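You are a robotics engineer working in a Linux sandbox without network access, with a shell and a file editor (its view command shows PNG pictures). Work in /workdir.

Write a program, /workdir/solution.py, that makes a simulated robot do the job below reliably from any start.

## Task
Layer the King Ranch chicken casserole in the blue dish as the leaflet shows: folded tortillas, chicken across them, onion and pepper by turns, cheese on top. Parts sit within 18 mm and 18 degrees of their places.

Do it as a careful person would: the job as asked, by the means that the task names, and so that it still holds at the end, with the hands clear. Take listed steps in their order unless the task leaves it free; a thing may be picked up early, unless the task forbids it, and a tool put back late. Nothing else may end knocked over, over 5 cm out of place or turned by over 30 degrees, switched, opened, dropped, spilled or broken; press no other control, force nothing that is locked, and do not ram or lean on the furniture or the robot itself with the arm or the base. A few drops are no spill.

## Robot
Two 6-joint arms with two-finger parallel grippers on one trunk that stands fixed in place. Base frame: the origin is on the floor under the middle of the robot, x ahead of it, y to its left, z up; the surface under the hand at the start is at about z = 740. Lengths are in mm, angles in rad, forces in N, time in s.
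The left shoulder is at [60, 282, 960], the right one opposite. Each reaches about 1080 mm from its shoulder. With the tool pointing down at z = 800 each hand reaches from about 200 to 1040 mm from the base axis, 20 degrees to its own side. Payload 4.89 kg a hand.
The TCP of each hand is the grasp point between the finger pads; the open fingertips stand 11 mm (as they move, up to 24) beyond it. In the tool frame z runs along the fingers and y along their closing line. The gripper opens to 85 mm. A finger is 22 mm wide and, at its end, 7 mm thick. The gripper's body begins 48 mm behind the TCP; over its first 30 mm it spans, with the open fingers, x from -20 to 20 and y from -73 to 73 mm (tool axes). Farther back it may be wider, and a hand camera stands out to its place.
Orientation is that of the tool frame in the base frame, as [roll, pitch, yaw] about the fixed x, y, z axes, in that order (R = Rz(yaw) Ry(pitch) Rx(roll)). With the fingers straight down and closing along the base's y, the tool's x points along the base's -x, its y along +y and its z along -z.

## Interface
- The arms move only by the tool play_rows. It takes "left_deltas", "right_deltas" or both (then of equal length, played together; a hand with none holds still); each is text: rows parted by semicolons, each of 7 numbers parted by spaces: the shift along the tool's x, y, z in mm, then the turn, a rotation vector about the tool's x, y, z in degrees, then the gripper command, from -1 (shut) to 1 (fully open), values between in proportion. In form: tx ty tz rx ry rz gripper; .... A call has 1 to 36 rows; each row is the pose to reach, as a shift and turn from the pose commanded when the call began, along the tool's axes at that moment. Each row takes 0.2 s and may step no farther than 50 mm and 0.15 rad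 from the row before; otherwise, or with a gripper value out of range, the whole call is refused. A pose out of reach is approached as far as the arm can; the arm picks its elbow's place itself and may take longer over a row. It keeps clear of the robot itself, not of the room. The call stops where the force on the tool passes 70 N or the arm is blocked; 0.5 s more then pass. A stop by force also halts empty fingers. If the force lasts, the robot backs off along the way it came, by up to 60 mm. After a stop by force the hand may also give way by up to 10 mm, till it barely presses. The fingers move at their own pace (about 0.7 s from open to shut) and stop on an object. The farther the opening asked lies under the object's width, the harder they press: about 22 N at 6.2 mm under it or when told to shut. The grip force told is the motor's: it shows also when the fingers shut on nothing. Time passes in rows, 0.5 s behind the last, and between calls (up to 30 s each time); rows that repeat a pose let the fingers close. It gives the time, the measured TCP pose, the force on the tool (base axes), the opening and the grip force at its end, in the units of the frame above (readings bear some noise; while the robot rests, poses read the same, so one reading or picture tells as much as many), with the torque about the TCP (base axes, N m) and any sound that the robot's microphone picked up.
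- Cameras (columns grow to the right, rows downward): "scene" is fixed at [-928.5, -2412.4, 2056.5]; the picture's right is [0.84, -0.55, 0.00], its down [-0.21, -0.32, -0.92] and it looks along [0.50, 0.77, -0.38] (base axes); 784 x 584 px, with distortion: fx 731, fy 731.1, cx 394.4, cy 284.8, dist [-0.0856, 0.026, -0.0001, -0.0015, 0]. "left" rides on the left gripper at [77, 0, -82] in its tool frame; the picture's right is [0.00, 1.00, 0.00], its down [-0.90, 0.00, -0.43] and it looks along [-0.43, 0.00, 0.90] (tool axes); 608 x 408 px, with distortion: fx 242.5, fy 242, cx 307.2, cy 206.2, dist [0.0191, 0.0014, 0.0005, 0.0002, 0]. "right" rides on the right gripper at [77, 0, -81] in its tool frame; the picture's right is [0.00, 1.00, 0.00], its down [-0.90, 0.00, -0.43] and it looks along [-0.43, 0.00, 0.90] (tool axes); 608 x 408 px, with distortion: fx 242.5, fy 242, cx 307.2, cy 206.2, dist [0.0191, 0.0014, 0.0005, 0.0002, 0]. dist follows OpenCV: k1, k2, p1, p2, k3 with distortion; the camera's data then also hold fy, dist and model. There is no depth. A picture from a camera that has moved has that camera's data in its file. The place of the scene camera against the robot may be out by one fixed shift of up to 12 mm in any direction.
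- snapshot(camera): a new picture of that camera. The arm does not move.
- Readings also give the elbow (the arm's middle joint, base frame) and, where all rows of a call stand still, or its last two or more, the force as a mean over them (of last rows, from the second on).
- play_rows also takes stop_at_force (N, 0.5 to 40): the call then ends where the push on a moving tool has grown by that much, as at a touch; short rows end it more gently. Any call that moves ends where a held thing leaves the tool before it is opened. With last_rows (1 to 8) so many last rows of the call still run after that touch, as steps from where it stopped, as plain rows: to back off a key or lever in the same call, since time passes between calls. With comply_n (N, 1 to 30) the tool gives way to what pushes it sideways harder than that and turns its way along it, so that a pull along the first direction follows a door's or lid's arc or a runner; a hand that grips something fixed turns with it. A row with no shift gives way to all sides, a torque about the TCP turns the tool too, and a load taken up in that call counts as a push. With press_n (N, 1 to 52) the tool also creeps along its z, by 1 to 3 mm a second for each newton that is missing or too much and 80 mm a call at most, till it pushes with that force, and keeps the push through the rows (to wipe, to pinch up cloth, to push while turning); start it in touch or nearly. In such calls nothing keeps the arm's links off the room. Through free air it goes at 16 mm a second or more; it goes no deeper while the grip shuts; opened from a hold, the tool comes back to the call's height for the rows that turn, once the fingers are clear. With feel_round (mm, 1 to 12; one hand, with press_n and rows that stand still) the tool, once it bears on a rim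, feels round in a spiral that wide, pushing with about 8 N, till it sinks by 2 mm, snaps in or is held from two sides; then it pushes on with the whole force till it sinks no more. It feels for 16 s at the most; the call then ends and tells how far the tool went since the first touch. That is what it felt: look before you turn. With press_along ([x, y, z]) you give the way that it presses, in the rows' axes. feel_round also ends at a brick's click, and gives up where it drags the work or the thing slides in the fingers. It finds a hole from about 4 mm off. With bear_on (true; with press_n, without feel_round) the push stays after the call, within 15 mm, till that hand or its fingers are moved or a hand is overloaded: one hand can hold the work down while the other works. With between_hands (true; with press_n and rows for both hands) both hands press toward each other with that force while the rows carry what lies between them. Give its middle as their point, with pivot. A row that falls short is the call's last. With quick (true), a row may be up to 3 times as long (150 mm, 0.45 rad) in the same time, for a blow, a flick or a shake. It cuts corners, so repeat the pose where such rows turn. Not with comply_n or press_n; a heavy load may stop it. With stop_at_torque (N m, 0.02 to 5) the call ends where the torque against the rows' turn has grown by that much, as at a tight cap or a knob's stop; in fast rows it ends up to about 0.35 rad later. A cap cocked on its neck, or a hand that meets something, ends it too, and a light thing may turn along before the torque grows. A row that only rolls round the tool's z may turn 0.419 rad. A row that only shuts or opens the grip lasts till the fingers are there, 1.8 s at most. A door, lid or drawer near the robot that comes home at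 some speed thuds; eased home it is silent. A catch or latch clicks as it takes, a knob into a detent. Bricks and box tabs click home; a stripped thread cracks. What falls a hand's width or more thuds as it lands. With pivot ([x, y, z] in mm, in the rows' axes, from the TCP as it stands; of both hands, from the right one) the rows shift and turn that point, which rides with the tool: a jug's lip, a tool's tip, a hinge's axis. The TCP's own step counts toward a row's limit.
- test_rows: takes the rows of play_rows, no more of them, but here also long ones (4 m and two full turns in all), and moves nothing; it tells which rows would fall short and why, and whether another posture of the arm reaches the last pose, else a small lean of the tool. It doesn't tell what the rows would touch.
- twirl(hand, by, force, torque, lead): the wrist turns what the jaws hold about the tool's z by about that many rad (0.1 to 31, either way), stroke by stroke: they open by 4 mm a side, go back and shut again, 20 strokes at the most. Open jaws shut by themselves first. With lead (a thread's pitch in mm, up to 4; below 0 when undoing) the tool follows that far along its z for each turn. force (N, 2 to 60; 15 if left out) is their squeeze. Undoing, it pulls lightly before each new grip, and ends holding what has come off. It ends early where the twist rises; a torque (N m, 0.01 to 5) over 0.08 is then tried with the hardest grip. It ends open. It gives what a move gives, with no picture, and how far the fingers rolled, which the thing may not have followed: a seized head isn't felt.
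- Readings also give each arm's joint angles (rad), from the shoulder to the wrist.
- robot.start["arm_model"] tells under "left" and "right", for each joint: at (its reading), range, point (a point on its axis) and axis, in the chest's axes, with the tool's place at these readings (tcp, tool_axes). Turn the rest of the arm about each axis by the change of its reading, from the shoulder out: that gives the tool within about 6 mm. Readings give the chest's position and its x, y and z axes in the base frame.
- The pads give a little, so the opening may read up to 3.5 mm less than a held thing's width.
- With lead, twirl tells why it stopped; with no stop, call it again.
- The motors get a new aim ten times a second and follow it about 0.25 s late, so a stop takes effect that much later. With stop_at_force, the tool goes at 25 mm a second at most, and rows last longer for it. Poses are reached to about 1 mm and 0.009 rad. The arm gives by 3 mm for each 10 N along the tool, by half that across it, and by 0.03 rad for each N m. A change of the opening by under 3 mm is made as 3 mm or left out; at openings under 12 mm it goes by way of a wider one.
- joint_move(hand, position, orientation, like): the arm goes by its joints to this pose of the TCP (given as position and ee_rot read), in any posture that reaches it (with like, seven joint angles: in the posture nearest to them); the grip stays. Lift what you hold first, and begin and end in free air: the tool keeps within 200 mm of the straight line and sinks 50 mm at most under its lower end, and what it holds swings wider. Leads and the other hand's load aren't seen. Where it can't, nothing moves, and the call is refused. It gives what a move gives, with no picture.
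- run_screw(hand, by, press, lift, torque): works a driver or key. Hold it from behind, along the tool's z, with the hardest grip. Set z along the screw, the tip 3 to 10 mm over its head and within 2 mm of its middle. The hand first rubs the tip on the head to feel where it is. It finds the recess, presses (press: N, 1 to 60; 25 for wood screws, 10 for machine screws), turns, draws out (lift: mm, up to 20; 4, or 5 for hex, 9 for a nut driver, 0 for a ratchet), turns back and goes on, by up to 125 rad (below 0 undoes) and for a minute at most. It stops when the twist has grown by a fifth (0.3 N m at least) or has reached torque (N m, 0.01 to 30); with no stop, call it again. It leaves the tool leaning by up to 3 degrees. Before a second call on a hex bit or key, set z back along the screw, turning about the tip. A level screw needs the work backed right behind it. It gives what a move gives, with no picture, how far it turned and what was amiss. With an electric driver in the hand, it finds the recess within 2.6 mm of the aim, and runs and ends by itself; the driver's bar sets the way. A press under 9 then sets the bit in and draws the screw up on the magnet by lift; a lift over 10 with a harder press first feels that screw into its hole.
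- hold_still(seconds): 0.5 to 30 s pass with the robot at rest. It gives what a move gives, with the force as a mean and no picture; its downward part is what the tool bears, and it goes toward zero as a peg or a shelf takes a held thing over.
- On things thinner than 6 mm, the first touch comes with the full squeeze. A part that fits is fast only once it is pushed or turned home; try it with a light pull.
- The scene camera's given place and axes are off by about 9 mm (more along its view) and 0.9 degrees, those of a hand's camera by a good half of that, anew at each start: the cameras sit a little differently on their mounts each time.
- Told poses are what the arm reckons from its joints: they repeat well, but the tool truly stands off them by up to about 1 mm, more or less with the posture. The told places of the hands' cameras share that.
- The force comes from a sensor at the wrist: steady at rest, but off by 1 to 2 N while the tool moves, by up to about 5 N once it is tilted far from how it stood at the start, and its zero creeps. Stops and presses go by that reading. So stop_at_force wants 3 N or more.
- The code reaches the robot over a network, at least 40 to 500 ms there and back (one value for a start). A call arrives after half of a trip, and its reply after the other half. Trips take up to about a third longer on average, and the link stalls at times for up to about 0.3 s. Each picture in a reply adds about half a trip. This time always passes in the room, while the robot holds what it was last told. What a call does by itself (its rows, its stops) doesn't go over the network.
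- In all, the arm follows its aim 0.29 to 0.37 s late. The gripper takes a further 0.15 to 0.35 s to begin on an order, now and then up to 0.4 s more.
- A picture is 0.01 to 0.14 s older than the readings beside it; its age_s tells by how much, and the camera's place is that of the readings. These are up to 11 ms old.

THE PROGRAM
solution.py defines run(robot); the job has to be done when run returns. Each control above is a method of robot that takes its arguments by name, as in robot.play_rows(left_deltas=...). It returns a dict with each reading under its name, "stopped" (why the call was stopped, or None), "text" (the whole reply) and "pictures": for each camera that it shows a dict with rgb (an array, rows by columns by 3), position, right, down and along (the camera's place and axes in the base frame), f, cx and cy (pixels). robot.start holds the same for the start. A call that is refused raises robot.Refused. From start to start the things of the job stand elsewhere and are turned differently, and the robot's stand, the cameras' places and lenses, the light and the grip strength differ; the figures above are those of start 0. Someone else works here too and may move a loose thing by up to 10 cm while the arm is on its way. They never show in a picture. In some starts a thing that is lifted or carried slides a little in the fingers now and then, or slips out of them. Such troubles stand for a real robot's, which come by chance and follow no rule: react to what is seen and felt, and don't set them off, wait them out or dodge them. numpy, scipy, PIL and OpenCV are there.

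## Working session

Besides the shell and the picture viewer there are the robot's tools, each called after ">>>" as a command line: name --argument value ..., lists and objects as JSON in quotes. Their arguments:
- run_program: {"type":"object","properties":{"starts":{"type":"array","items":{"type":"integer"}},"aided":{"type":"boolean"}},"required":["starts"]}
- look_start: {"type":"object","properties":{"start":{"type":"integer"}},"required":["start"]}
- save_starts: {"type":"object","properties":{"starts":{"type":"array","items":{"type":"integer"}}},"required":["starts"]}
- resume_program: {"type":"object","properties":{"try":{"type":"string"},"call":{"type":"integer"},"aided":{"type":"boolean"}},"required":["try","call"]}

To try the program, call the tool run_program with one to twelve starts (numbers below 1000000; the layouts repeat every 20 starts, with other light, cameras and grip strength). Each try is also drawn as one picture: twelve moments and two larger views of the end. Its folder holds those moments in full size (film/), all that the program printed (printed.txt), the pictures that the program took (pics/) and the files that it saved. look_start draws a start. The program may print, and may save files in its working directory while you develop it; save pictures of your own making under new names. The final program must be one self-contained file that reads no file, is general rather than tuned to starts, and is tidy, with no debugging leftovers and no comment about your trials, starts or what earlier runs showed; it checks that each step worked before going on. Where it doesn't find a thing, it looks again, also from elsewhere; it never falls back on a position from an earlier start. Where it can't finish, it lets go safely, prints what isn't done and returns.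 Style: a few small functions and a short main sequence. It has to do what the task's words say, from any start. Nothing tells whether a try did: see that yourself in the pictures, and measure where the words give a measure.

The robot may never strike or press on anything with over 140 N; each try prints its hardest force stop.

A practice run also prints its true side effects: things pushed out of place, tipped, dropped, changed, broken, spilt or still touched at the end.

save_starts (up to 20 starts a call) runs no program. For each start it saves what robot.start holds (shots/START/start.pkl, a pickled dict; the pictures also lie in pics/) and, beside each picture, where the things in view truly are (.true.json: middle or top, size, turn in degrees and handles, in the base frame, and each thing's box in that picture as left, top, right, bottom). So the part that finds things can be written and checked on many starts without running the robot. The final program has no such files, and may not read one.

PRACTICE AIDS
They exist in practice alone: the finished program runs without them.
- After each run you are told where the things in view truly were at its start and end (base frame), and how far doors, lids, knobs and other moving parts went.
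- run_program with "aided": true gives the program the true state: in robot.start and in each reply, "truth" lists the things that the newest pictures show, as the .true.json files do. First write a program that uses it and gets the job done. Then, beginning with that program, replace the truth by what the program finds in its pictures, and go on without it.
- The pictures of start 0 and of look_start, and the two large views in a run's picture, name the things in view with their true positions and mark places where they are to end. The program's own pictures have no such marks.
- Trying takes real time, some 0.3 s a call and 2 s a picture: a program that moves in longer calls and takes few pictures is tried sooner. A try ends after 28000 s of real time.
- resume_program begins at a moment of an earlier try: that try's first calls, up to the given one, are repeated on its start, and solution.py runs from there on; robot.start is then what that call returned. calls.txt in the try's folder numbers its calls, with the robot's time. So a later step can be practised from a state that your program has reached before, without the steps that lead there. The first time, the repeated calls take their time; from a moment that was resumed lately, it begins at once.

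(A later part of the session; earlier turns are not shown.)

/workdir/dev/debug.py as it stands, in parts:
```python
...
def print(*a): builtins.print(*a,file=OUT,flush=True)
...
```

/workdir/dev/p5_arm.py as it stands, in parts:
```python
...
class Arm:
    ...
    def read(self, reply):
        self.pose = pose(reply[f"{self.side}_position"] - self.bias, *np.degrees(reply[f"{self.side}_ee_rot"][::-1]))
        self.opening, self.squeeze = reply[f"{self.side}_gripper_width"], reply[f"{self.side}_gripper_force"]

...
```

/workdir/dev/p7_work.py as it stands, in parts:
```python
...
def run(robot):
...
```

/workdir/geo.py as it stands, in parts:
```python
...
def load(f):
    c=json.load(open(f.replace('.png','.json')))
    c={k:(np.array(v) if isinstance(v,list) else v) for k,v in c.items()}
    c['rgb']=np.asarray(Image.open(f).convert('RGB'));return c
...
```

>>> run_program --starts '[220,221,222,223,224,225,226,227,228,229]'

```text
start 220: the program ran to its end; ended at 883 s after 385 calls; force stops 0; side effects: none; picture: runs/049_start220/film.png
truly, at the start (base frame, mm): folded tortilla middle [565.0, 295.0, 761.0], turned -90.0 degrees; folded tortilla middle [565.0, 375.0, 761.0], turned -90.0 degrees; folded tortilla middle [735.0, 295.0, 761.0], turned -90.0 degrees; folded tortilla middle [776.0, 383.0, 761.0], turned 89.0 degrees; chicken piece middle [437.0, -189.0, 749.0], turned 81.0 degrees; chicken piece middle [610.0, -186.0, 763.0], turned -90.0 degrees; chicken piece middle [690.0, -186.0, 763.0], turned -90.0 degrees; chicken piece middle [770.0, -186.0, 763.0], turned -90.0 degrees; half onion slice middle [532.0, -233.0, 761.0], turned 170.0 degrees; half onion slice middle [650.0, -298.0, 761.0], turned -90.0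 degrees; half onion slice middle [840.0, -224.0, 757.0], turned 10.0 degrees; green pepper strip middle [564.0, 487.0, 758.0], turned -169.0 degrees; red pepper strip middle [793.0, 493.0, 757.0], turned -52.0 degrees; cheese slice middle [805.0, 185.0, 759.0], turned 30.0 degrees; cheese slice middle [763.0, 74.0, 759.0], turned 180.0 degrees; cheese slice middle [803.0, -53.0, 759.0], turned 107.0 degrees
truly, at the end (base frame, mm): folded tortilla middle [581.0, 39.0, 769.0], turned -90.0 degrees; folded tortilla middle [580.0, -21.0, 769.0], turned -90.0 degrees; folded tortilla middle [581.0, 163.0, 769.0], turned -90.0 degrees; folded tortilla middle [579.0, 104.0, 769.0], turned -91.0 degrees; chicken piece middle [545.0, 7.0, 785.0], turned 91.0 degrees; chicken piece middle [613.0, 133.0, 785.0], turned -91.0 degrees; chicken piece middle [545.0, 132.0, 785.0], turned -90.0 degrees; chicken piece middle [614.0, 8.0, 785.0], turned -90.0 degrees; half onion slice middle [579.0, -28.0, 801.0], turned -90.0 degrees; half onion slice middle [580.0, 166.0, 801.0], turned -91.0 degrees; half onion slice middle [579.0, 70.0, 801.0], turned -90.0 degrees; green pepper strip middle [581.0, 119.0, 801.0], turned -92.0 degrees; red pepper strip middle [579.0, 24.0, 801.0], turned -88.0 degrees; cheese slice middle [579.0, 71.0, 813.0], turned 90.0 degrees; cheese slice middle [579.0, -17.0, 813.0], turned -89.0 degrees; cheese slice middle [579.0, 157.0, 813.0], turned 90.0 degrees

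start 221: the program ran to its end; ended at 1110 s after 408 calls; force stops 0; side effects: none; picture: runs/049_start221/film.png
truly, at the start (base frame, mm): folded tortilla middle [565.0, 345.0, 761.0], turned -90.0 degrees; folded tortilla middle [565.0, 425.0, 761.0], turned -90.0 degrees; folded tortilla middle [735.0, 345.0, 761.0], turned -90.0 degrees; folded tortilla middle [735.0, 425.0, 761.0], turned -90.0 degrees; chicken piece middle [438.0, -43.0, 749.0], turned 90.0 degrees; chicken piece middle [610.0, -136.0, 763.0], turned -90.0 degrees; chicken piece middle [690.0, -136.0, 763.0], turned -90.0 degrees; chicken piece middle [770.0, -136.0, 763.0], turned -90.0 degrees; half onion slice middle [515.0, -284.0, 761.0], turned 34.0 degrees; half onion slice middle [620.0, -303.0, 756.0], turned 89.0 degrees; half onion slice middle [793.0, -279.0, 761.0], turned 88.0 degrees; green pepper strip middle [478.0, 491.0, 761.0], turned 88.0 degrees; red pepper strip middle [727.0, 547.0, 752.0], turned 4.0 degrees; cheese slice middle [768.0, 242.0, 759.0], turned 173.0 degrees; cheese slice middle [756.0, 127.0, 759.0], turned -11.0 degrees; cheese slice middle [757.0, 39.0, 759.0], turned 87.0 degrees
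truly, at the end (base frame, mm): folded tortilla middle [580.0, 88.0, 769.0], turned -90.0 degrees; folded tortilla middle [580.0, 214.0, 769.0], turned -90.0 degrees; folded tortilla middle [580.0, 27.0, 769.0], turned -90.0 degrees; folded tortilla middle [580.0, 152.0, 769.0], turned -90.0 degrees; chicken piece middle [545.0, 58.0, 785.0], turned 90.0 degrees; chicken piece middle [614.0, 58.0, 785.0], turned -90.0 degrees; chicken piece middle [545.0, 182.0, 785.0], turned -90.0 degrees; chicken piece middle [615.0, 181.0, 785.0], turned -90.0 degrees; half onion slice middle [580.0, 20.0, 801.0], turned -90.0 degrees; half onion slice middle [578.0, 120.0, 801.0], turned -90.0 degrees; half onion slice middle [579.0, 216.0, 801.0], turned -90.0 degrees; green pepper strip middle [581.0, 166.0, 801.0], turned -90.0 degrees; red pepper strip middle [581.0, 70.0, 801.0], turned -90.0 degrees; cheese slice middle [580.0, 120.0, 813.0], turned 89.0 degrees; cheese slice middle [580.0, 208.0, 813.0], turned -90.0 degrees; cheese slice middle [579.0, 32.0, 813.0], turned 90.0 degrees

start 222: the program ran to its end; ended at 1088 s after 398 calls; force stops 0; side effects: none; picture: runs/049_start222/film.png
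truly, at the start (base frame, mm): folded tortilla middle [565.0, 245.0, 761.0], turned -90.0 degrees; folded tortilla middle [565.0, 325.0, 761.0], turned -90.0 degrees; folded tortilla middle [735.0, 245.0, 761.0], turned -90.0 degrees; folded tortilla middle [774.0, 399.0, 761.0], turned -177.0 degrees; chicken piece middle [493.0, -265.0, 763.0], turned -10.0 degrees; chicken piece middle [610.0, -236.0, 763.0], turned -90.0 degrees; chicken piece middle [690.0, -236.0, 763.0], turned -90.0 degrees; chicken piece middle [770.0, -236.0, 763.0], turned -90.0 degrees; half onion slice middle [462.0, -397.0, 756.0], turned -137.0 degrees; half onion slice middle [635.0, -375.0, 761.0], turned 69.0 degrees; half onion slice middle [826.0, -385.0, 761.0], turned -72.0 degrees; green pepper strip middle [531.0, 387.0, 761.0], turned 107.0 degrees; red pepper strip middle [650.0, 406.0, 761.0], turned -128.0 degrees; cheese slice middle [787.0, 141.0, 759.0], turned 83.0 degrees; cheese slice middle [806.0, 34.0, 759.0], turned -114.0 degrees; cheese slice middle [745.0, -111.0, 759.0], turned 126.0 degrees
truly, at the end (base frame, mm): folded tortilla middle [580.0, -12.0, 769.0], turned -90.0 degrees; folded tortilla middle [581.0, 113.0, 769.0], turned -90.0 degrees; folded tortilla middle [580.0, 51.0, 769.0], turned -90.0 degrees; folded tortilla middle [580.0, -73.0, 769.0], turned -91.0 degrees; chicken piece middle [543.0, -40.0, 785.0], turned 91.0 degrees; chicken piece middle [612.0, -40.0, 785.0], turned -90.0 degrees; chicken piece middle [545.0, 82.0, 785.0], turned -90.0 degrees; chicken piece middle [615.0, 82.0, 785.0], turned -90.0 degrees; half onion slice middle [580.0, 20.0, 801.0], turned -90.0 degrees; half onion slice middle [578.0, 117.0, 801.0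], turned -90.0 degrees; half onion slice middle [580.0, -77.0, 801.0], turned -90.0 degrees; green pepper strip middle [581.0, 67.0, 801.0], turned -90.0 degrees; red pepper strip middle [581.0, -30.0, 801.0], turned -90.0 degrees; cheese slice middle [580.0, 20.0, 813.0], turned 90.0 degrees; cheese slice middle [579.0, 108.0, 813.0], turned -90.0 degrees; cheese slice middle [579.0, -69.0, 813.0], turned 90.0 degrees

start 223: the program ran to its end; ended at 809 s after 343 calls; force stops 0; side effects: none; picture: runs/049_start223/film.png
truly, at the start (base frame, mm): folded tortilla middle [615.0, 195.0, 761.0], turned -90.0 degrees; folded tortilla middle [615.0, 275.0, 761.0], turned -90.0 degrees; folded tortilla middle [785.0, 195.0, 761.0], turned -90.0 degrees; folded tortilla middle [861.0, 280.0, 761.0], turned 75.0 degrees; chicken piece middle [533.0, -294.0, 763.0], turned 160.0 degrees; chicken piece middle [660.0, -286.0, 763.0], turned -90.0 degrees; chicken piece middle [740.0, -286.0, 763.0], turned -90.0 degrees; chicken piece middle [859.0, -279.0, 763.0], turned -96.0 degrees; half onion slice middle [558.0, -409.0, 761.0], turned -91.0 degrees; half onion slice middle [694.0, -411.0, 761.0], turned 31.0 degrees; half onion slice middle [839.0, -438.0, 761.0], turned -161.0 degrees; green pepper strip middle [615.0, 345.0, 761.0], turned -90.0 degrees; red pepper strip middle [683.0, 396.0, 747.0], turned -96.0 degrees; cheese slice middle [844.0, 87.0, 759.0], turned -41.0 degrees; cheese slice middle [867.0, -48.0, 759.0], turned -88.0 degrees; cheese slice middle [827.0, -159.0, 759.0], turned 151.0 degrees
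truly, at the end (base frame, mm): folded tortilla middle [630.0, -62.0, 769.0], turned -90.0 degrees; folded tortilla middle [630.0, 65.0, 769.0], turned -89.0 degrees; folded tortilla middle [631.0, 4.0, 769.0], turned -91.0 degrees; folded tortilla middle [629.0, -123.0, 769.0], turned -90.0 degrees; chicken piece middle [665.0, 30.0, 785.0], turned 90.0 degrees; chicken piece middle [595.0, -92.0, 785.0], turned -91.0 degrees; chicken piece middle [662.0, -91.0, 785.0], turned -90.0 degrees; chicken piece middle [596.0, 31.0, 785.0], turned -90.0 degrees; half onion slice middle [630.0, -32.0, 801.0], turned -90.0 degrees; half onion slice middle [629.0, 67.0, 801.0], turned -90.0 degrees; half onion slice middle [628.0, -131.0, 801.0], turned -90.0 degrees; green pepper strip middle [631.0, 20.0, 801.0], turned -90.0 degrees; red pepper strip middle [630.0, -76.0, 801.0], turned -87.0 degrees; cheese slice middle [630.0, -30.0, 813.0], turned -90.0 degrees; cheese slice middle [628.0, 58.0, 813.0], turned -90.0 degrees; cheese slice middle [628.0, -120.0, 813.0], turned 91.0 degrees

start 224: the program ran to its end; ended at 863 s after 370 calls; force stops 0; side effects: none; picture: runs/049_start224/film.png
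truly, at the start (base frame, mm): folded tortilla middle [675.0, 310.0, 761.0], turned 92.0 degrees; folded tortilla middle [665.0, 375.0, 761.0], turned -90.0 degrees; folded tortilla middle [835.0, 295.0, 761.0], turned -90.0 degrees; folded tortilla middle [835.0, 375.0, 761.0], turned -90.0 degrees; chicken piece middle [585.0, -153.0, 763.0], turned 158.0 degrees; chicken piece middle [710.0, -186.0, 763.0], turned -90.0 degrees; chicken piece middle [790.0, -186.0, 763.0], turned -90.0 degrees; chicken piece middle [883.0, -176.0, 763.0], turned -109.0 degrees; half onion slice middle [560.0, -342.0, 759.0], turned -68.0 degrees; half onion slice middle [806.0, -334.0, 761.0], turned 162.0 degrees; half onion slice middle [926.0, -292.0, 761.0], turned -71.0 degrees; green pepper strip middle [649.0, 474.0, 761.0], turned -58.0 degrees; red pepper strip middle [842.0, 496.0, 747.0], turned -106.0 degrees; cheese slice middle [865.0, 205.0, 759.0], turned -127.0 degrees; cheese slice middle [837.0, 63.0, 759.0], turned -126.0 degrees; cheese slice middle [845.0, -55.0, 759.0], turned -10.0 degrees
truly, at the end (base frame, mm): folded tortilla middle [680.0, 102.0, 769.0], turned -90.0 degrees; folded tortilla middle [680.0, 37.0, 769.0], turned -91.0 degrees; folded tortilla middle [680.0, 163.0, 769.0], turned -90.0 degrees; folded tortilla middle [680.0, -25.0, 769.0], turned -90.0 degrees; chicken piece middle [714.0, 132.0, 785.0], turned 90.0 degrees; chicken piece middle [712.0, 8.0, 785.0], turned -90.0 degrees; chicken piece middle [646.0, 8.0, 785.0], turned -90.0 degrees; chicken piece middle [645.0, 132.0, 785.0], turned -89.0 degrees; half onion slice middle [679.0, 73.0, 801.0], turned -90.0 degrees; half onion slice middle [680.0, 166.0, 801.0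], turned -90.0 degrees; half onion slice middle [680.0, -28.0, 801.0], turned -89.0 degrees; green pepper strip middle [680.0, 117.0, 801.0], turned -89.0 degrees; red pepper strip middle [680.0, 21.0, 801.0], turned -88.0 degrees; cheese slice middle [681.0, -18.0, 813.0], turned -90.0 degrees; cheese slice middle [681.0, 70.0, 813.0], turned -90.0 degrees; cheese slice middle [679.0, 159.0, 813.0], turned -90.0 degrees

start 225: the program ran to its end; ended at 989 s after 393 calls; force stops 0; side effects: none; picture: runs/049_start225/film.png
truly, at the start (base frame, mm): folded tortilla middle [565.0, 245.0, 761.0], turned -90.0 degrees; folded tortilla middle [565.0, 325.0, 761.0], turned -90.0 degrees; folded tortilla middle [735.0, 245.0, 761.0], turned -90.0 degrees; folded tortilla middle [840.0, 366.0, 757.0], turned -179.0 degrees; chicken piece middle [530.0, -236.0, 763.0], turned -90.0 degrees; chicken piece middle [607.0, -261.0, 763.0], turned -94.0 degrees; chicken piece middle [690.0, -236.0, 763.0], turned -90.0 degrees; chicken piece middle [770.0, -236.0, 763.0], turned -90.0 degrees; half onion slice middle [450.0, -204.0, 754.0], turned 5.0 degrees; half onion slice middle [654.0, -408.0, 756.0], turned -144.0 degrees; half onion slice middle [791.0, -359.0, 761.0], turned 141.0 degrees; green pepper strip middle [509.0, 414.0, 761.0], turned 169.0 degrees; red pepper strip middle [753.0, 340.0, 761.0], turned -40.0 degrees; cheese slice middle [781.0, 150.0, 759.0], turned -4.0 degrees; cheese slice middle [714.0, 33.0, 759.0], turned 96.0 degrees; cheese slice middle [790.0, -47.0, 759.0], turned -73.0 degrees
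truly, at the end (base frame, mm): folded tortilla middle [580.0, 53.0, 769.0], turned -90.0 degrees; folded tortilla middle [581.0, 114.0, 769.0], turned -91.0 degrees; folded tortilla middle [580.0, -74.0, 769.0], turned -91.0 degrees; folded tortilla middle [580.0, -13.0, 769.0], turned -90.0 degrees; chicken piece middle [545.0, 82.0, 785.0], turned -90.0 degrees; chicken piece middle [546.0, -41.0, 785.0], turned -90.0 degrees; chicken piece middle [615.0, -43.0, 785.0], turned -90.0 degrees; chicken piece middle [614.0, 82.0, 785.0], turned -90.0 degrees; half onion slice middle [578.0, 21.0, 801.0], turned -90.0 degrees; half onion slice middle [580.0, -79.0, 801.0], turned -90.0 degrees; half onion slice middle [579.0, 118.0, 801.0], turned -90.0 degrees; green pepper strip middle [578.0, 68.0, 801.0], turned -90.0 degrees; red pepper strip middle [581.0, -31.0, 801.0], turned -90.0 degrees; cheese slice middle [580.0, -66.0, 813.0], turned 90.0 degrees; cheese slice middle [580.0, 20.0, 813.0], turned 90.0 degrees; cheese slice middle [579.0, 108.0, 813.0], turned -90.0 degrees

start 226: the program ran to its end; ended at 867 s after 359 calls; force stops 0; side effects: none; picture: runs/049_start226/film.png
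truly, at the start (base frame, mm): folded tortilla middle [565.0, 195.0, 761.0], turned -90.0 degrees; folded tortilla middle [485.0, 273.0, 761.0], turned 83.0 degrees; folded tortilla middle [735.0, 195.0, 761.0], turned -90.0 degrees; folded tortilla middle [735.0, 275.0, 761.0], turned -90.0 degrees; chicken piece middle [506.0, -301.0, 763.0], turned 28.0 degrees; chicken piece middle [610.0, -286.0, 763.0], turned -90.0 degrees; chicken piece middle [690.0, -286.0, 763.0], turned -90.0 degrees; chicken piece middle [788.0, -324.0, 763.0], turned 152.0 degrees; half onion slice middle [466.0, -451.0, 758.0], turned 17.0 degrees; half onion slice middle [650.0, -398.0, 761.0], turned -90.0 degrees; half onion slice middle [832.0, -449.0, 758.0], turned -8.0 degrees; green pepper strip middle [481.0, 368.0, 761.0], turned 110.0 degrees; red pepper strip middle [700.0, 369.0, 761.0], turned 101.0 degrees; cheese slice middle [763.0, 98.0, 759.0], turned 139.0 degrees; cheese slice middle [819.0, -31.0, 759.0], turned -96.0 degrees; cheese slice middle [788.0, -124.0, 759.0], turned 8.0 degrees
truly, at the end (base frame, mm): folded tortilla middle [581.0, -62.0, 769.0], turned -90.0 degrees; folded tortilla middle [578.0, 64.0, 769.0], turned -91.0 degrees; folded tortilla middle [581.0, -123.0, 769.0], turned -89.0 degrees; folded tortilla middle [581.0, 4.0, 769.0], turned -90.0 degrees; chicken piece middle [615.0, 32.0, 785.0], turned 90.0 degrees; chicken piece middle [546.0, 32.0, 785.0], turned -90.0 degrees; chicken piece middle [613.0, -92.0, 785.0], turned -88.0 degrees; chicken piece middle [546.0, -92.0, 785.0], turned 90.0 degrees; half onion slice middle [581.0, -33.0, 801.0], turned -89.0 degrees; half onion slice middle [580.0, -128.0, 801.0], turned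 -90.0 degrees; half onion slice middle [582.0, 67.0, 801.0], turned -90.0 degrees; green pepper strip middle [578.0, 18.0, 801.0], turned -91.0 degrees; red pepper strip middle [580.0, -78.0, 801.0], turned -91.0 degrees; cheese slice middle [580.0, -118.0, 813.0], turned 90.0 degrees; cheese slice middle [580.0, -30.0, 813.0], turned -90.0 degrees; cheese slice middle [581.0, 58.0, 813.0], turned 90.0 degrees

start 227: the program ran to its end; ended at 930 s after 378 calls; force stops 0; side effects: none; picture: runs/049_start227/film.png
truly, at the start (base frame, mm): folded tortilla middle [494.0, 192.0, 757.0], turned 104.0 degrees; folded tortilla middle [615.0, 275.0, 761.0], turned -90.0 degrees; folded tortilla middle [785.0, 195.0, 761.0], turned -90.0 degrees; folded tortilla middle [785.0, 275.0, 761.0], turned -90.0 degrees; chicken piece middle [580.0, -286.0, 763.0], turned -90.0 degrees; chicken piece middle [660.0, -286.0, 763.0], turned -90.0 degrees; chicken piece middle [729.0, -270.0, 763.0], turned 91.0 degrees; chicken piece middle [854.0, -303.0, 763.0], turned 149.0 degrees; half onion slice middle [589.0, -455.0, 755.0], turned -67.0 degrees; half onion slice middle [700.0, -398.0, 761.0], turned -90.0 degrees; half onion slice middle [834.0, -395.0, 761.0], turned 83.0 degrees; green pepper strip middle [561.0, 342.0, 761.0], turned -67.0 degrees; red pepper strip middle [689.0, 356.0, 761.0], turned 125.0 degrees; cheese slice middle [813.0, 71.0, 759.0], turned -122.0 degrees; cheese slice middle [785.0, -24.0, 759.0], turned -159.0 degrees; cheese slice middle [836.0, -184.0, 759.0], turned 131.0 degrees
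truly, at the end (base frame, mm): folded tortilla middle [629.0, -61.0, 769.0], turned -90.0 degrees; folded tortilla middle [631.0, -123.0, 769.0], turned -90.0 degrees; folded tortilla middle [630.0, 62.0, 769.0], turned -90.0 degrees; folded tortilla middle [631.0, 3.0, 769.0], turned -90.0 degrees; chicken piece middle [665.0, 32.0, 785.0], turned -89.0 degrees; chicken piece middle [663.0, -92.0, 785.0], turned -90.0 degrees; chicken piece middle [596.0, -91.0, 785.0], turned 90.0 degrees; chicken piece middle [595.0, 33.0, 785.0], turned 90.0 degrees; half onion slice middle [630.0, -29.0, 801.0], turned -90.0 degrees; half onion slice middle [630.0, -129.0, 801.0], turned -90.0 degrees; half onion slice middle [630.0, 67.0, 801.0], turned -90.0 degrees; green pepper strip middle [630.0, 19.0, 801.0], turned -90.0 degrees; red pepper strip middle [629.0, -80.0, 801.0], turned -90.0 degrees; cheese slice middle [631.0, -117.0, 813.0], turned -90.0 degrees; cheese slice middle [630.0, 59.0, 813.0], turned -90.0 degrees; cheese slice middle [631.0, -29.0, 813.0], turned 90.0 degrees

start 228: the program ran to its end; ended at 881 s after 343 calls; force stops 0; side effects: none; picture: runs/049_start228/film.png
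truly, at the start (base frame, mm): folded tortilla middle [500.0, 299.0, 761.0], turned 84.0 degrees; folded tortilla middle [565.0, 375.0, 761.0], turned -90.0 degrees; folded tortilla middle [735.0, 295.0, 761.0], turned -90.0 degrees; folded tortilla middle [735.0, 375.0, 761.0], turned -90.0 degrees; chicken piece middle [502.0, -203.0, 763.0], turned 158.0 degrees; chicken piece middle [610.0, -186.0, 763.0], turned -90.0 degrees; chicken piece middle [690.0, -186.0, 763.0], turned -90.0 degrees; chicken piece middle [806.0, -221.0, 763.0], turned 25.0 degrees; half onion slice middle [505.0, -334.0, 761.0], turned -72.0 degrees; half onion slice middle [649.0, -324.0, 761.0], turned 174.0 degrees; half onion slice middle [840.0, -340.0, 756.0], turned 173.0 degrees; green pepper strip middle [496.0, 489.0, 758.0], turned -139.0 degrees; red pepper strip middle [764.0, 467.0, 761.0], turned -96.0 degrees; cheese slice middle [785.0, 178.0, 759.0], turned -90.0 degrees; cheese slice middle [785.0, 70.0, 759.0], turned -90.0 degrees; cheese slice middle [717.0, -23.0, 759.0], turned -99.0 degrees
truly, at the end (base frame, mm): folded tortilla middle [577.0, 102.0, 769.0], turned -90.0 degrees; folded tortilla middle [580.0, 162.0, 769.0], turned -90.0 degrees; folded tortilla middle [580.0, -23.0, 769.0], turned -91.0 degrees; folded tortilla middle [580.0, 38.0, 769.0], turned -90.0 degrees; chicken piece middle [614.0, 9.0, 785.0], turned 91.0 degrees; chicken piece middle [547.0, 132.0, 785.0], turned -90.0 degrees; chicken piece middle [547.0, 9.0, 785.0], turned -90.0 degrees; chicken piece middle [615.0, 131.0, 785.0], turned 89.0 degrees; half onion slice middle [581.0, 166.0, 801.0], turned -91.0 degrees; half onion slice middle [580.0, -27.0, 801.0],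 turned -91.0 degrees; half onion slice middle [581.0, 69.0, 801.0], turned -90.0 degrees; green pepper strip middle [580.0, 118.0, 801.0], turned -89.0 degrees; red pepper strip middle [579.0, 20.0, 801.0], turned -90.0 degrees; cheese slice middle [578.0, -18.0, 813.0], turned -90.0 degrees; cheese slice middle [581.0, 158.0, 813.0], turned -90.0 degrees; cheese slice middle [580.0, 69.0, 813.0], turned -90.0 degrees

start 229: the program ran to its end; ended at 948 s after 400 calls; force stops 0; side effects: none; picture: runs/049_start229/film.png
truly, at the start (base frame, mm): folded tortilla middle [615.0, 195.0, 761.0], turned -90.0 degrees; folded tortilla middle [615.0, 275.0, 761.0], turned -90.0 degrees; folded tortilla middle [818.0, 186.0, 761.0], turned -92.0 degrees; folded tortilla middle [897.0, 321.0, 755.0], turned 0.0 degrees; chicken piece middle [563.0, -257.0, 763.0], turned 160.0 degrees; chicken piece middle [660.0, -286.0, 763.0], turned -90.0 degrees; chicken piece middle [740.0, -286.0, 763.0], turned -90.0 degrees; chicken piece middle [858.0, -279.0, 763.0], turned 111.0 degrees; half onion slice middle [595.0, -447.0, 759.0], turned 29.0 degrees; half onion slice middle [700.0, -426.0, 761.0], turned -21.0 degrees; half onion slice middle [892.0, -431.0, 756.0], turned -18.0 degrees; green pepper strip middle [551.0, 404.0, 752.0], turned -159.0 degrees; red pepper strip middle [778.0, 392.0, 758.0], turned -167.0 degrees; cheese slice middle [771.0, -32.0, 759.0], turned -85.0 degrees; cheese slice middle [769.0, -153.0, 759.0], turned -87.0 degrees; cheese slice middle [835.0, -138.0, 759.0], turned -90.0 degrees
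truly, at the end (base frame, mm): folded tortilla middle [631.0, -62.0, 769.0], turned -90.0 degrees; folded tortilla middle [630.0, -125.0, 769.0], turned -90.0 degrees; folded tortilla middle [630.0, 63.0, 769.0], turned -90.0 degrees; folded tortilla middle [630.0, 3.0, 769.0], turned -89.0 degrees; chicken piece middle [596.0, -92.0, 785.0], turned 90.0 degrees; chicken piece middle [597.0, 31.0, 785.0], turned -90.0 degrees; chicken piece middle [663.0, -91.0, 785.0], turned -91.0 degrees; chicken piece middle [664.0, 32.0, 785.0], turned 92.0 degrees; half onion slice middle [630.0, 66.0, 801.0], turned -90.0 degrees; half onion slice middle [629.0, -131.0, 801.0], turned -90.0 degrees; half onion slice middle [630.0, -30.0, 801.0], turned -90.0 degrees; green pepper strip middle [630.0, 18.0, 801.0], turned -90.0 degrees; red pepper strip middle [631.0, -78.0, 801.0], turned -92.0 degrees; cheese slice middle [630.0, -120.0, 813.0], turned -90.0 degrees; cheese slice middle [630.0, -31.0, 813.0], turned -90.0 degrees; cheese slice middle [630.0, 59.0, 813.0], turned -91.0 degrees
```

```bash
cd /workdir; for d in runs/048_* runs/049_*; do cmp -s solution.py $d/solution.py && s=same || s=DIFFERENT; echo "$(basename $d) $s printed=$(wc -c < $d/printed.txt)"; done | paste - - ; echo; grep -nE "open\(|pickle|truth|debug|print\(|sleep" solution.py; echo; head -c 900 runs/049_start221/calls.txt; echo; sed -n 50,70p runs/049_start221/calls.txt | cut -c1-160; ls runs/049_start221
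```

```text
048_start210 same printed=0	048_start211 same printed=0
048_start212 same printed=0	048_start213 same printed=0
048_start214 same printed=0	048_start215 same printed=0
048_start216 same printed=0	048_start217 same printed=0
048_start218 same printed=0	048_start219 same printed=0
049_start220 same printed=0	049_start221 same printed=0
049_start222 same printed=0	049_start223 same printed=0
049_start224 same printed=0	049_start225 same printed=0
049_start226 same printed=0	049_start227 same printed=0
049_start228 same printed=0	049_start229 same printed=0

1273:        print(f"Not finished: {trouble}. Still to be laid: {', '.join(left)}.")

1 3.1 s play_rows
2 5.8 s play_rows
3 6.0 s snapshot
4 8.9 s play_rows
5 9.2 s snapshot
6 13.4 s play_rows
7 13.7 s snapshot
8 20.1 s play_rows
9 20.3 s snapshot
10 24.7 s play_rows
11 25.0 s snapshot
12 28.4 s play_rows
13 28.6 s snapshot
14 31.6 s play_rows
15 31.9 s snapshot
16 35.3 s play_rows
17 35.6 s snapshot
18 40.8 s play_rows
19 44.5 s play_rows
20 44.8 s snapshot
21 49.2 s play_rows
22 49.4 s snapshot
23 55.8 s play_rows
24 56.0 s snapshot
25 60.2 s play_rows
26 60.5 s snapshot
27 63.9 s play_rows
28 64.1 s snapshot
29 67.1 s play_rows
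30 67.4 s snapshot
31 70.8 s play_rows
32 71.0 s snapshot
33 104.9 s play_rows
34 105.1 s snapshot
35 107.7 s play_rows
36 108.0 s snapshot
37 110.4 s play_rows
38 110.6 s snapshot
39 119.2 s play_rows
40 119.4 s snapshot
41 123.5 s play_rows
42 126.1 s play_rows
43 127.6 s play_rows
44 130.8 s play_rows
45 136.2 s play_rows
46 137.9 s play_rows
50 145.8 s play_rows
51 146.0 s snapshot
52 153.3 s play_rows
53 153.6 s snapshot
54 156.0 s play_rows
55 156.2 s snapshot
56 158.7 s play_rows
57 158.9 s snapshot
58 166.2 s play_rows
59 166.4 s snapshot
60 170.5 s play_rows
61 172.4 s play_rows
62 173.9 s play_rows
63 177.8 s play_rows
64 183.2 s play_rows
65 184.7 s play_rows
66 187.1 s play_rows
67 190.3 s play_rows
68 190.6 s snapshot
69 193.0 s play_rows
70 193.2 s snapshot
calls.txt
film
film.png
pics
printed.txt
solution.py
```

View /workdir/runs/049_start221/film.png

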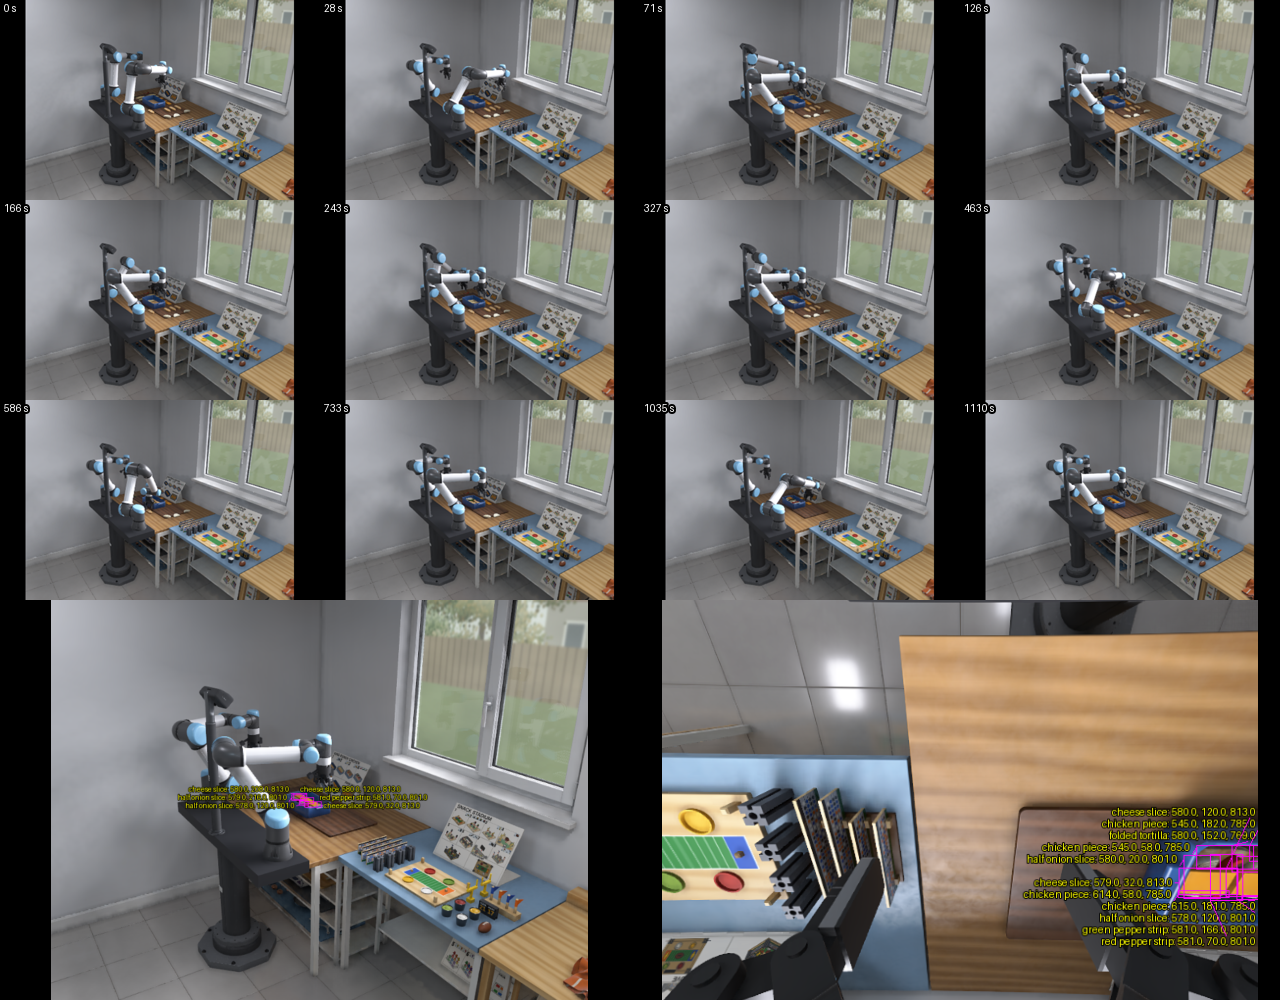

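```bash
cd /workdir/runs; cat > /tmp/slips.py <<'E'
import sys,glob,json,os,numpy as np
for d in sorted(p for g in sys.argv[1:] for p in glob.glob('/workdir/runs/'+g)):
    calls=[l.split() for l in open(d+'/calls.txt') if l.strip()]
    snaps=[i for i,c in enumerate(calls) if c[-1]=='snapshot']
    fs=[f for f in sorted(glob.glob(d+'/pics/*t.json')) if not os.path.basename(f).startswith('000') and 'true' not in f]
    if len(fs)!=len(snaps): print(os.path.basename(d),'pictures',len(fs),'snapshots',len(snaps));continue
    pos=[np.array(json.load(open(f))['position']) for f in fs];out=[]
    for k in range(15,len(snaps)-1):
        n=snaps[k+1]-snaps[k]-1
        if n<4: continue
        j=k+1
        while j+1<len(snaps) and snaps[j+1]-snaps[j]-1<4: j+=1
        close=abs(pos[k][2]-pos[k-1][2])<12 and abs(pos[k-1][2]-pos[k-2][2])<12
        high=any(p[2]>1070 for p in pos[k+1:min(k+5,j+1)])
        out.append((n,'drag' if close else 'pick',high,os.path.basename(fs[k])[:3]))
    odd=['%s@%s n=%d%s'%(t,f,n,' then-high' if h else '') for n,t,h,f in out if t=='drag' or h or n<8]
    logged=open(d+'/log.txt').read().count('held thing left') if os.path.exists(d+'/log.txt') else '-'
    print(os.path.basename(d),'picks',sum(o[1]=='pick' for o in out),'logged slips',logged,odd)
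E
python /tmp/slips.py '047_*' '045_*'; echo; python /tmp/slips.py '048_*' '049_*'
```

```text
045_start175 picks 17 logged slips 1 ['pick@374 n=5 then-high', 'pick@452 n=8 then-high']
045_start176 picks 16 logged slips 0 ['drag@381 n=6 then-high', 'drag@399 n=6 then-high', 'pick@479 n=8 then-high']
045_start180 picks 17 logged slips 0 ['pick@358 n=4 then-high', 'pick@405 n=8 then-high']
045_start181 picks 17 logged slips 0 ['drag@216 n=6 then-high', 'pick@335 n=8 then-high', 'pick@441 n=8 then-high']
045_start183 picks 16 logged slips 0 ['pick@374 n=8 then-high']
045_start184 picks 16 logged slips 0 ['pick@376 n=8 then-high']
045_start185 picks 16 logged slips 0 ['pick@411 n=8 then-high']
045_start189 picks 17 logged slips 0 ['drag@095 n=6 then-high', 'pick@268 n=8 then-high', 'drag@354 n=6 then-high', 'pick@434 n=8 then-high']
045_start191 picks 16 logged slips 0 ['pick@395 n=8 then-high']
045_start193 picks 17 logged slips 0 ['pick@248 n=10 then-high', 'pick@400 n=8 then-high']
045_start194 picks 16 logged slips 0 ['pick@375 n=8 then-high']
045_start196 picks 16 logged slips 0 ['drag@312 n=6 then-high', 'drag@330 n=6 then-high', 'pick@410 n=8 then-high']
047_start175 picks 16 logged slips 1 ['pick@075 n=5 then-high', 'drag@124 n=6 then-high', 'pick@424 n=8 then-high']
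047_start176 picks 16 logged slips 0 ['drag@312 n=6 then-high', 'pick@392 n=8 then-high']
047_start202 picks 18 logged slips 1 ['drag@127 n=6 then-high', 'pick@244 n=4 then-high', 'pick@429 n=5 then-high', 'pick@456 n=8 then-high']
047_start203 picks 16 logged slips 0 ['pick@384 n=8 then-high']

048_start210 picks 16 logged slips - []
048_start211 picks 16 logged slips - ['drag@204 n=6 then-high']
048_start212 picks 16 logged slips - []
048_start213 picks 20 logged slips - ['drag@120 n=6 then-high', 'drag@140 n=6 then-high', 'pick@159 n=6 then-high', 'pick@224 n=4 then-high', 'pick@243 n=5 then-high', 'pick@344 n=10 then-high']
048_start214 picks 17 logged slips - ['pick@303 n=5 then-high']
048_start215 picks 16 logged slips - []
048_start216 picks 16 logged slips - ['drag@321 n=5 then-high']
048_start217 picks 16 logged slips - []
048_start218 picks 16 logged slips - []
048_start219 picks 16 logged slips - []
049_start220 picks 16 logged slips - ['drag@321 n=6 then-high', 'drag@339 n=6 then-high']
049_start221 picks 17 logged slips - ['drag@119 n=6 then-high', 'drag@233 n=6 then-high', 'pick@338 n=8 then-high']
049_start222 picks 16 logged slips - ['drag@272 n=6 then-high', 'drag@333 n=6 then-high']
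049_start223 picks 16 logged slips - []
049_start224 picks 17 logged slips - ['pick@374 n=5 then-high']
049_start225 picks 17 logged slips - ['drag@128 n=6 then-high', 'pick@402 n=4 then-high']
049_start226 picks 16 logged slips - ['drag@311 n=6 then-high']
049_start227 picks 18 logged slips - ['pick@187 n=5 then-high', 'pick@206 n=5 then-high']
049_start228 picks 16 logged slips - []
049_start229 picks 18 logged slips - ['pick@165 n=4 then-high', 'pick@268 n=8 then-high', 'drag@355 n=6 then-high']
```

```bash
cd /workdir/runs; grep -nE -B1 -A9 "^#21[0-9] " 047_start202/log.txt | grep -vE "seen|truth" | cut -c1-150 | head -14; echo ...; grep -E -B4 -A4 "pick False" 045_start180/log.txt | grep -vE "seen|truth" | cut -c1-150; cat > /tmp/odd.py <<'E'
import glob,os,numpy as np,cv2
from PIL import Image
rows=[]
for run,n in(('049_start221',338),('049_start224',374),('049_start225',402),('049_start227',187),('049_start227',206),('049_start229',165),('049_start229',268)):
    fs=[f for f in sorted(glob.glob('/workdir/runs/%s/pics/*t.png'%run))];k=[i for i,f in enumerate(fs) if int(os.path.basename(f)[:3])==n][0];r=[]
    for f in (fs[k-2],fs[k],fs[k+1],fs[k+3]):
        im=cv2.resize(np.array(Image.open(f).convert('RGB'))[::-1,::-1],(340,228),interpolation=cv2.INTER_AREA)
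        cv2.putText(im,run[-3:]+' '+os.path.basename(f)[:3],(4,220),0,.5,(255,255,0),2);r.append(im)
    rows.append(np.hstack(r))
Image.fromarray(np.vstack(rows)).save('/tmp/odd.png')
E
python /tmp/odd.py
```

```text
...
```

View /tmp/odd.png

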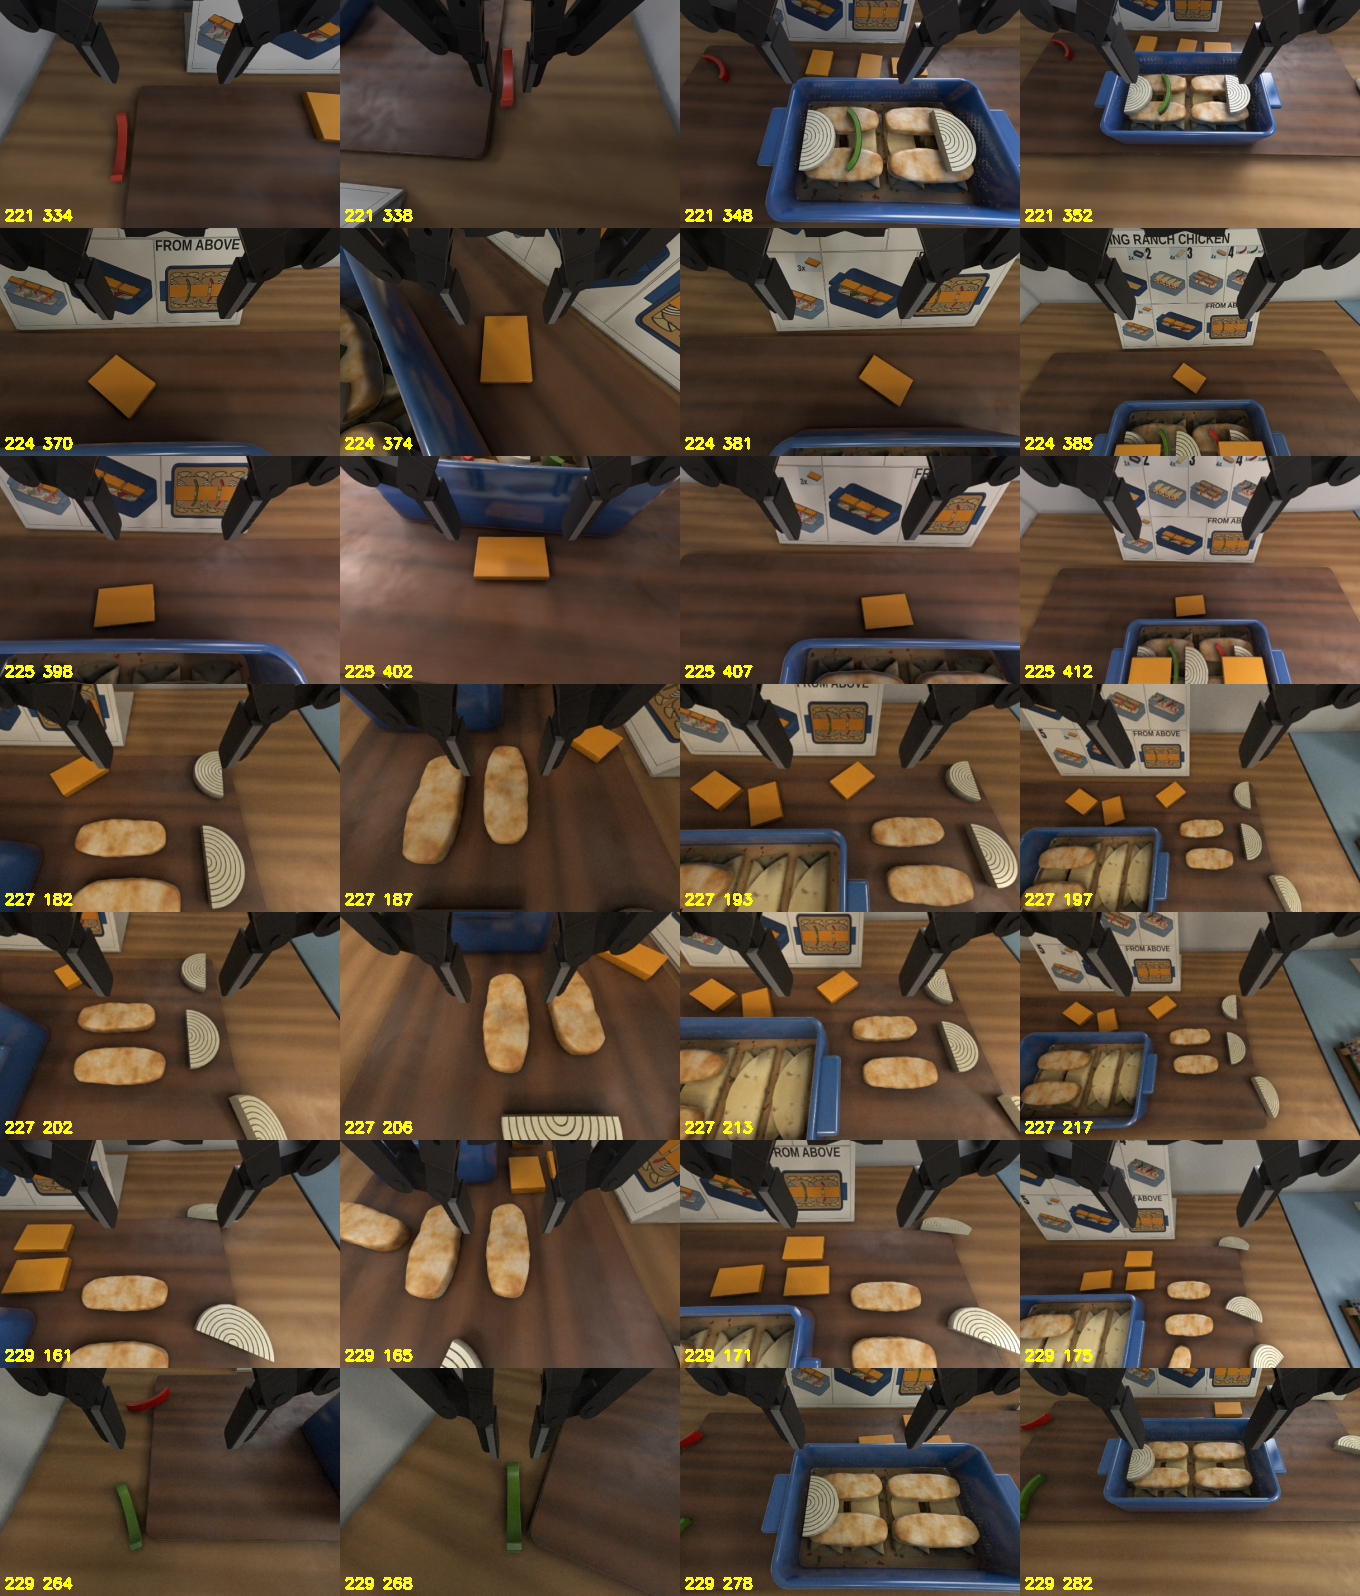

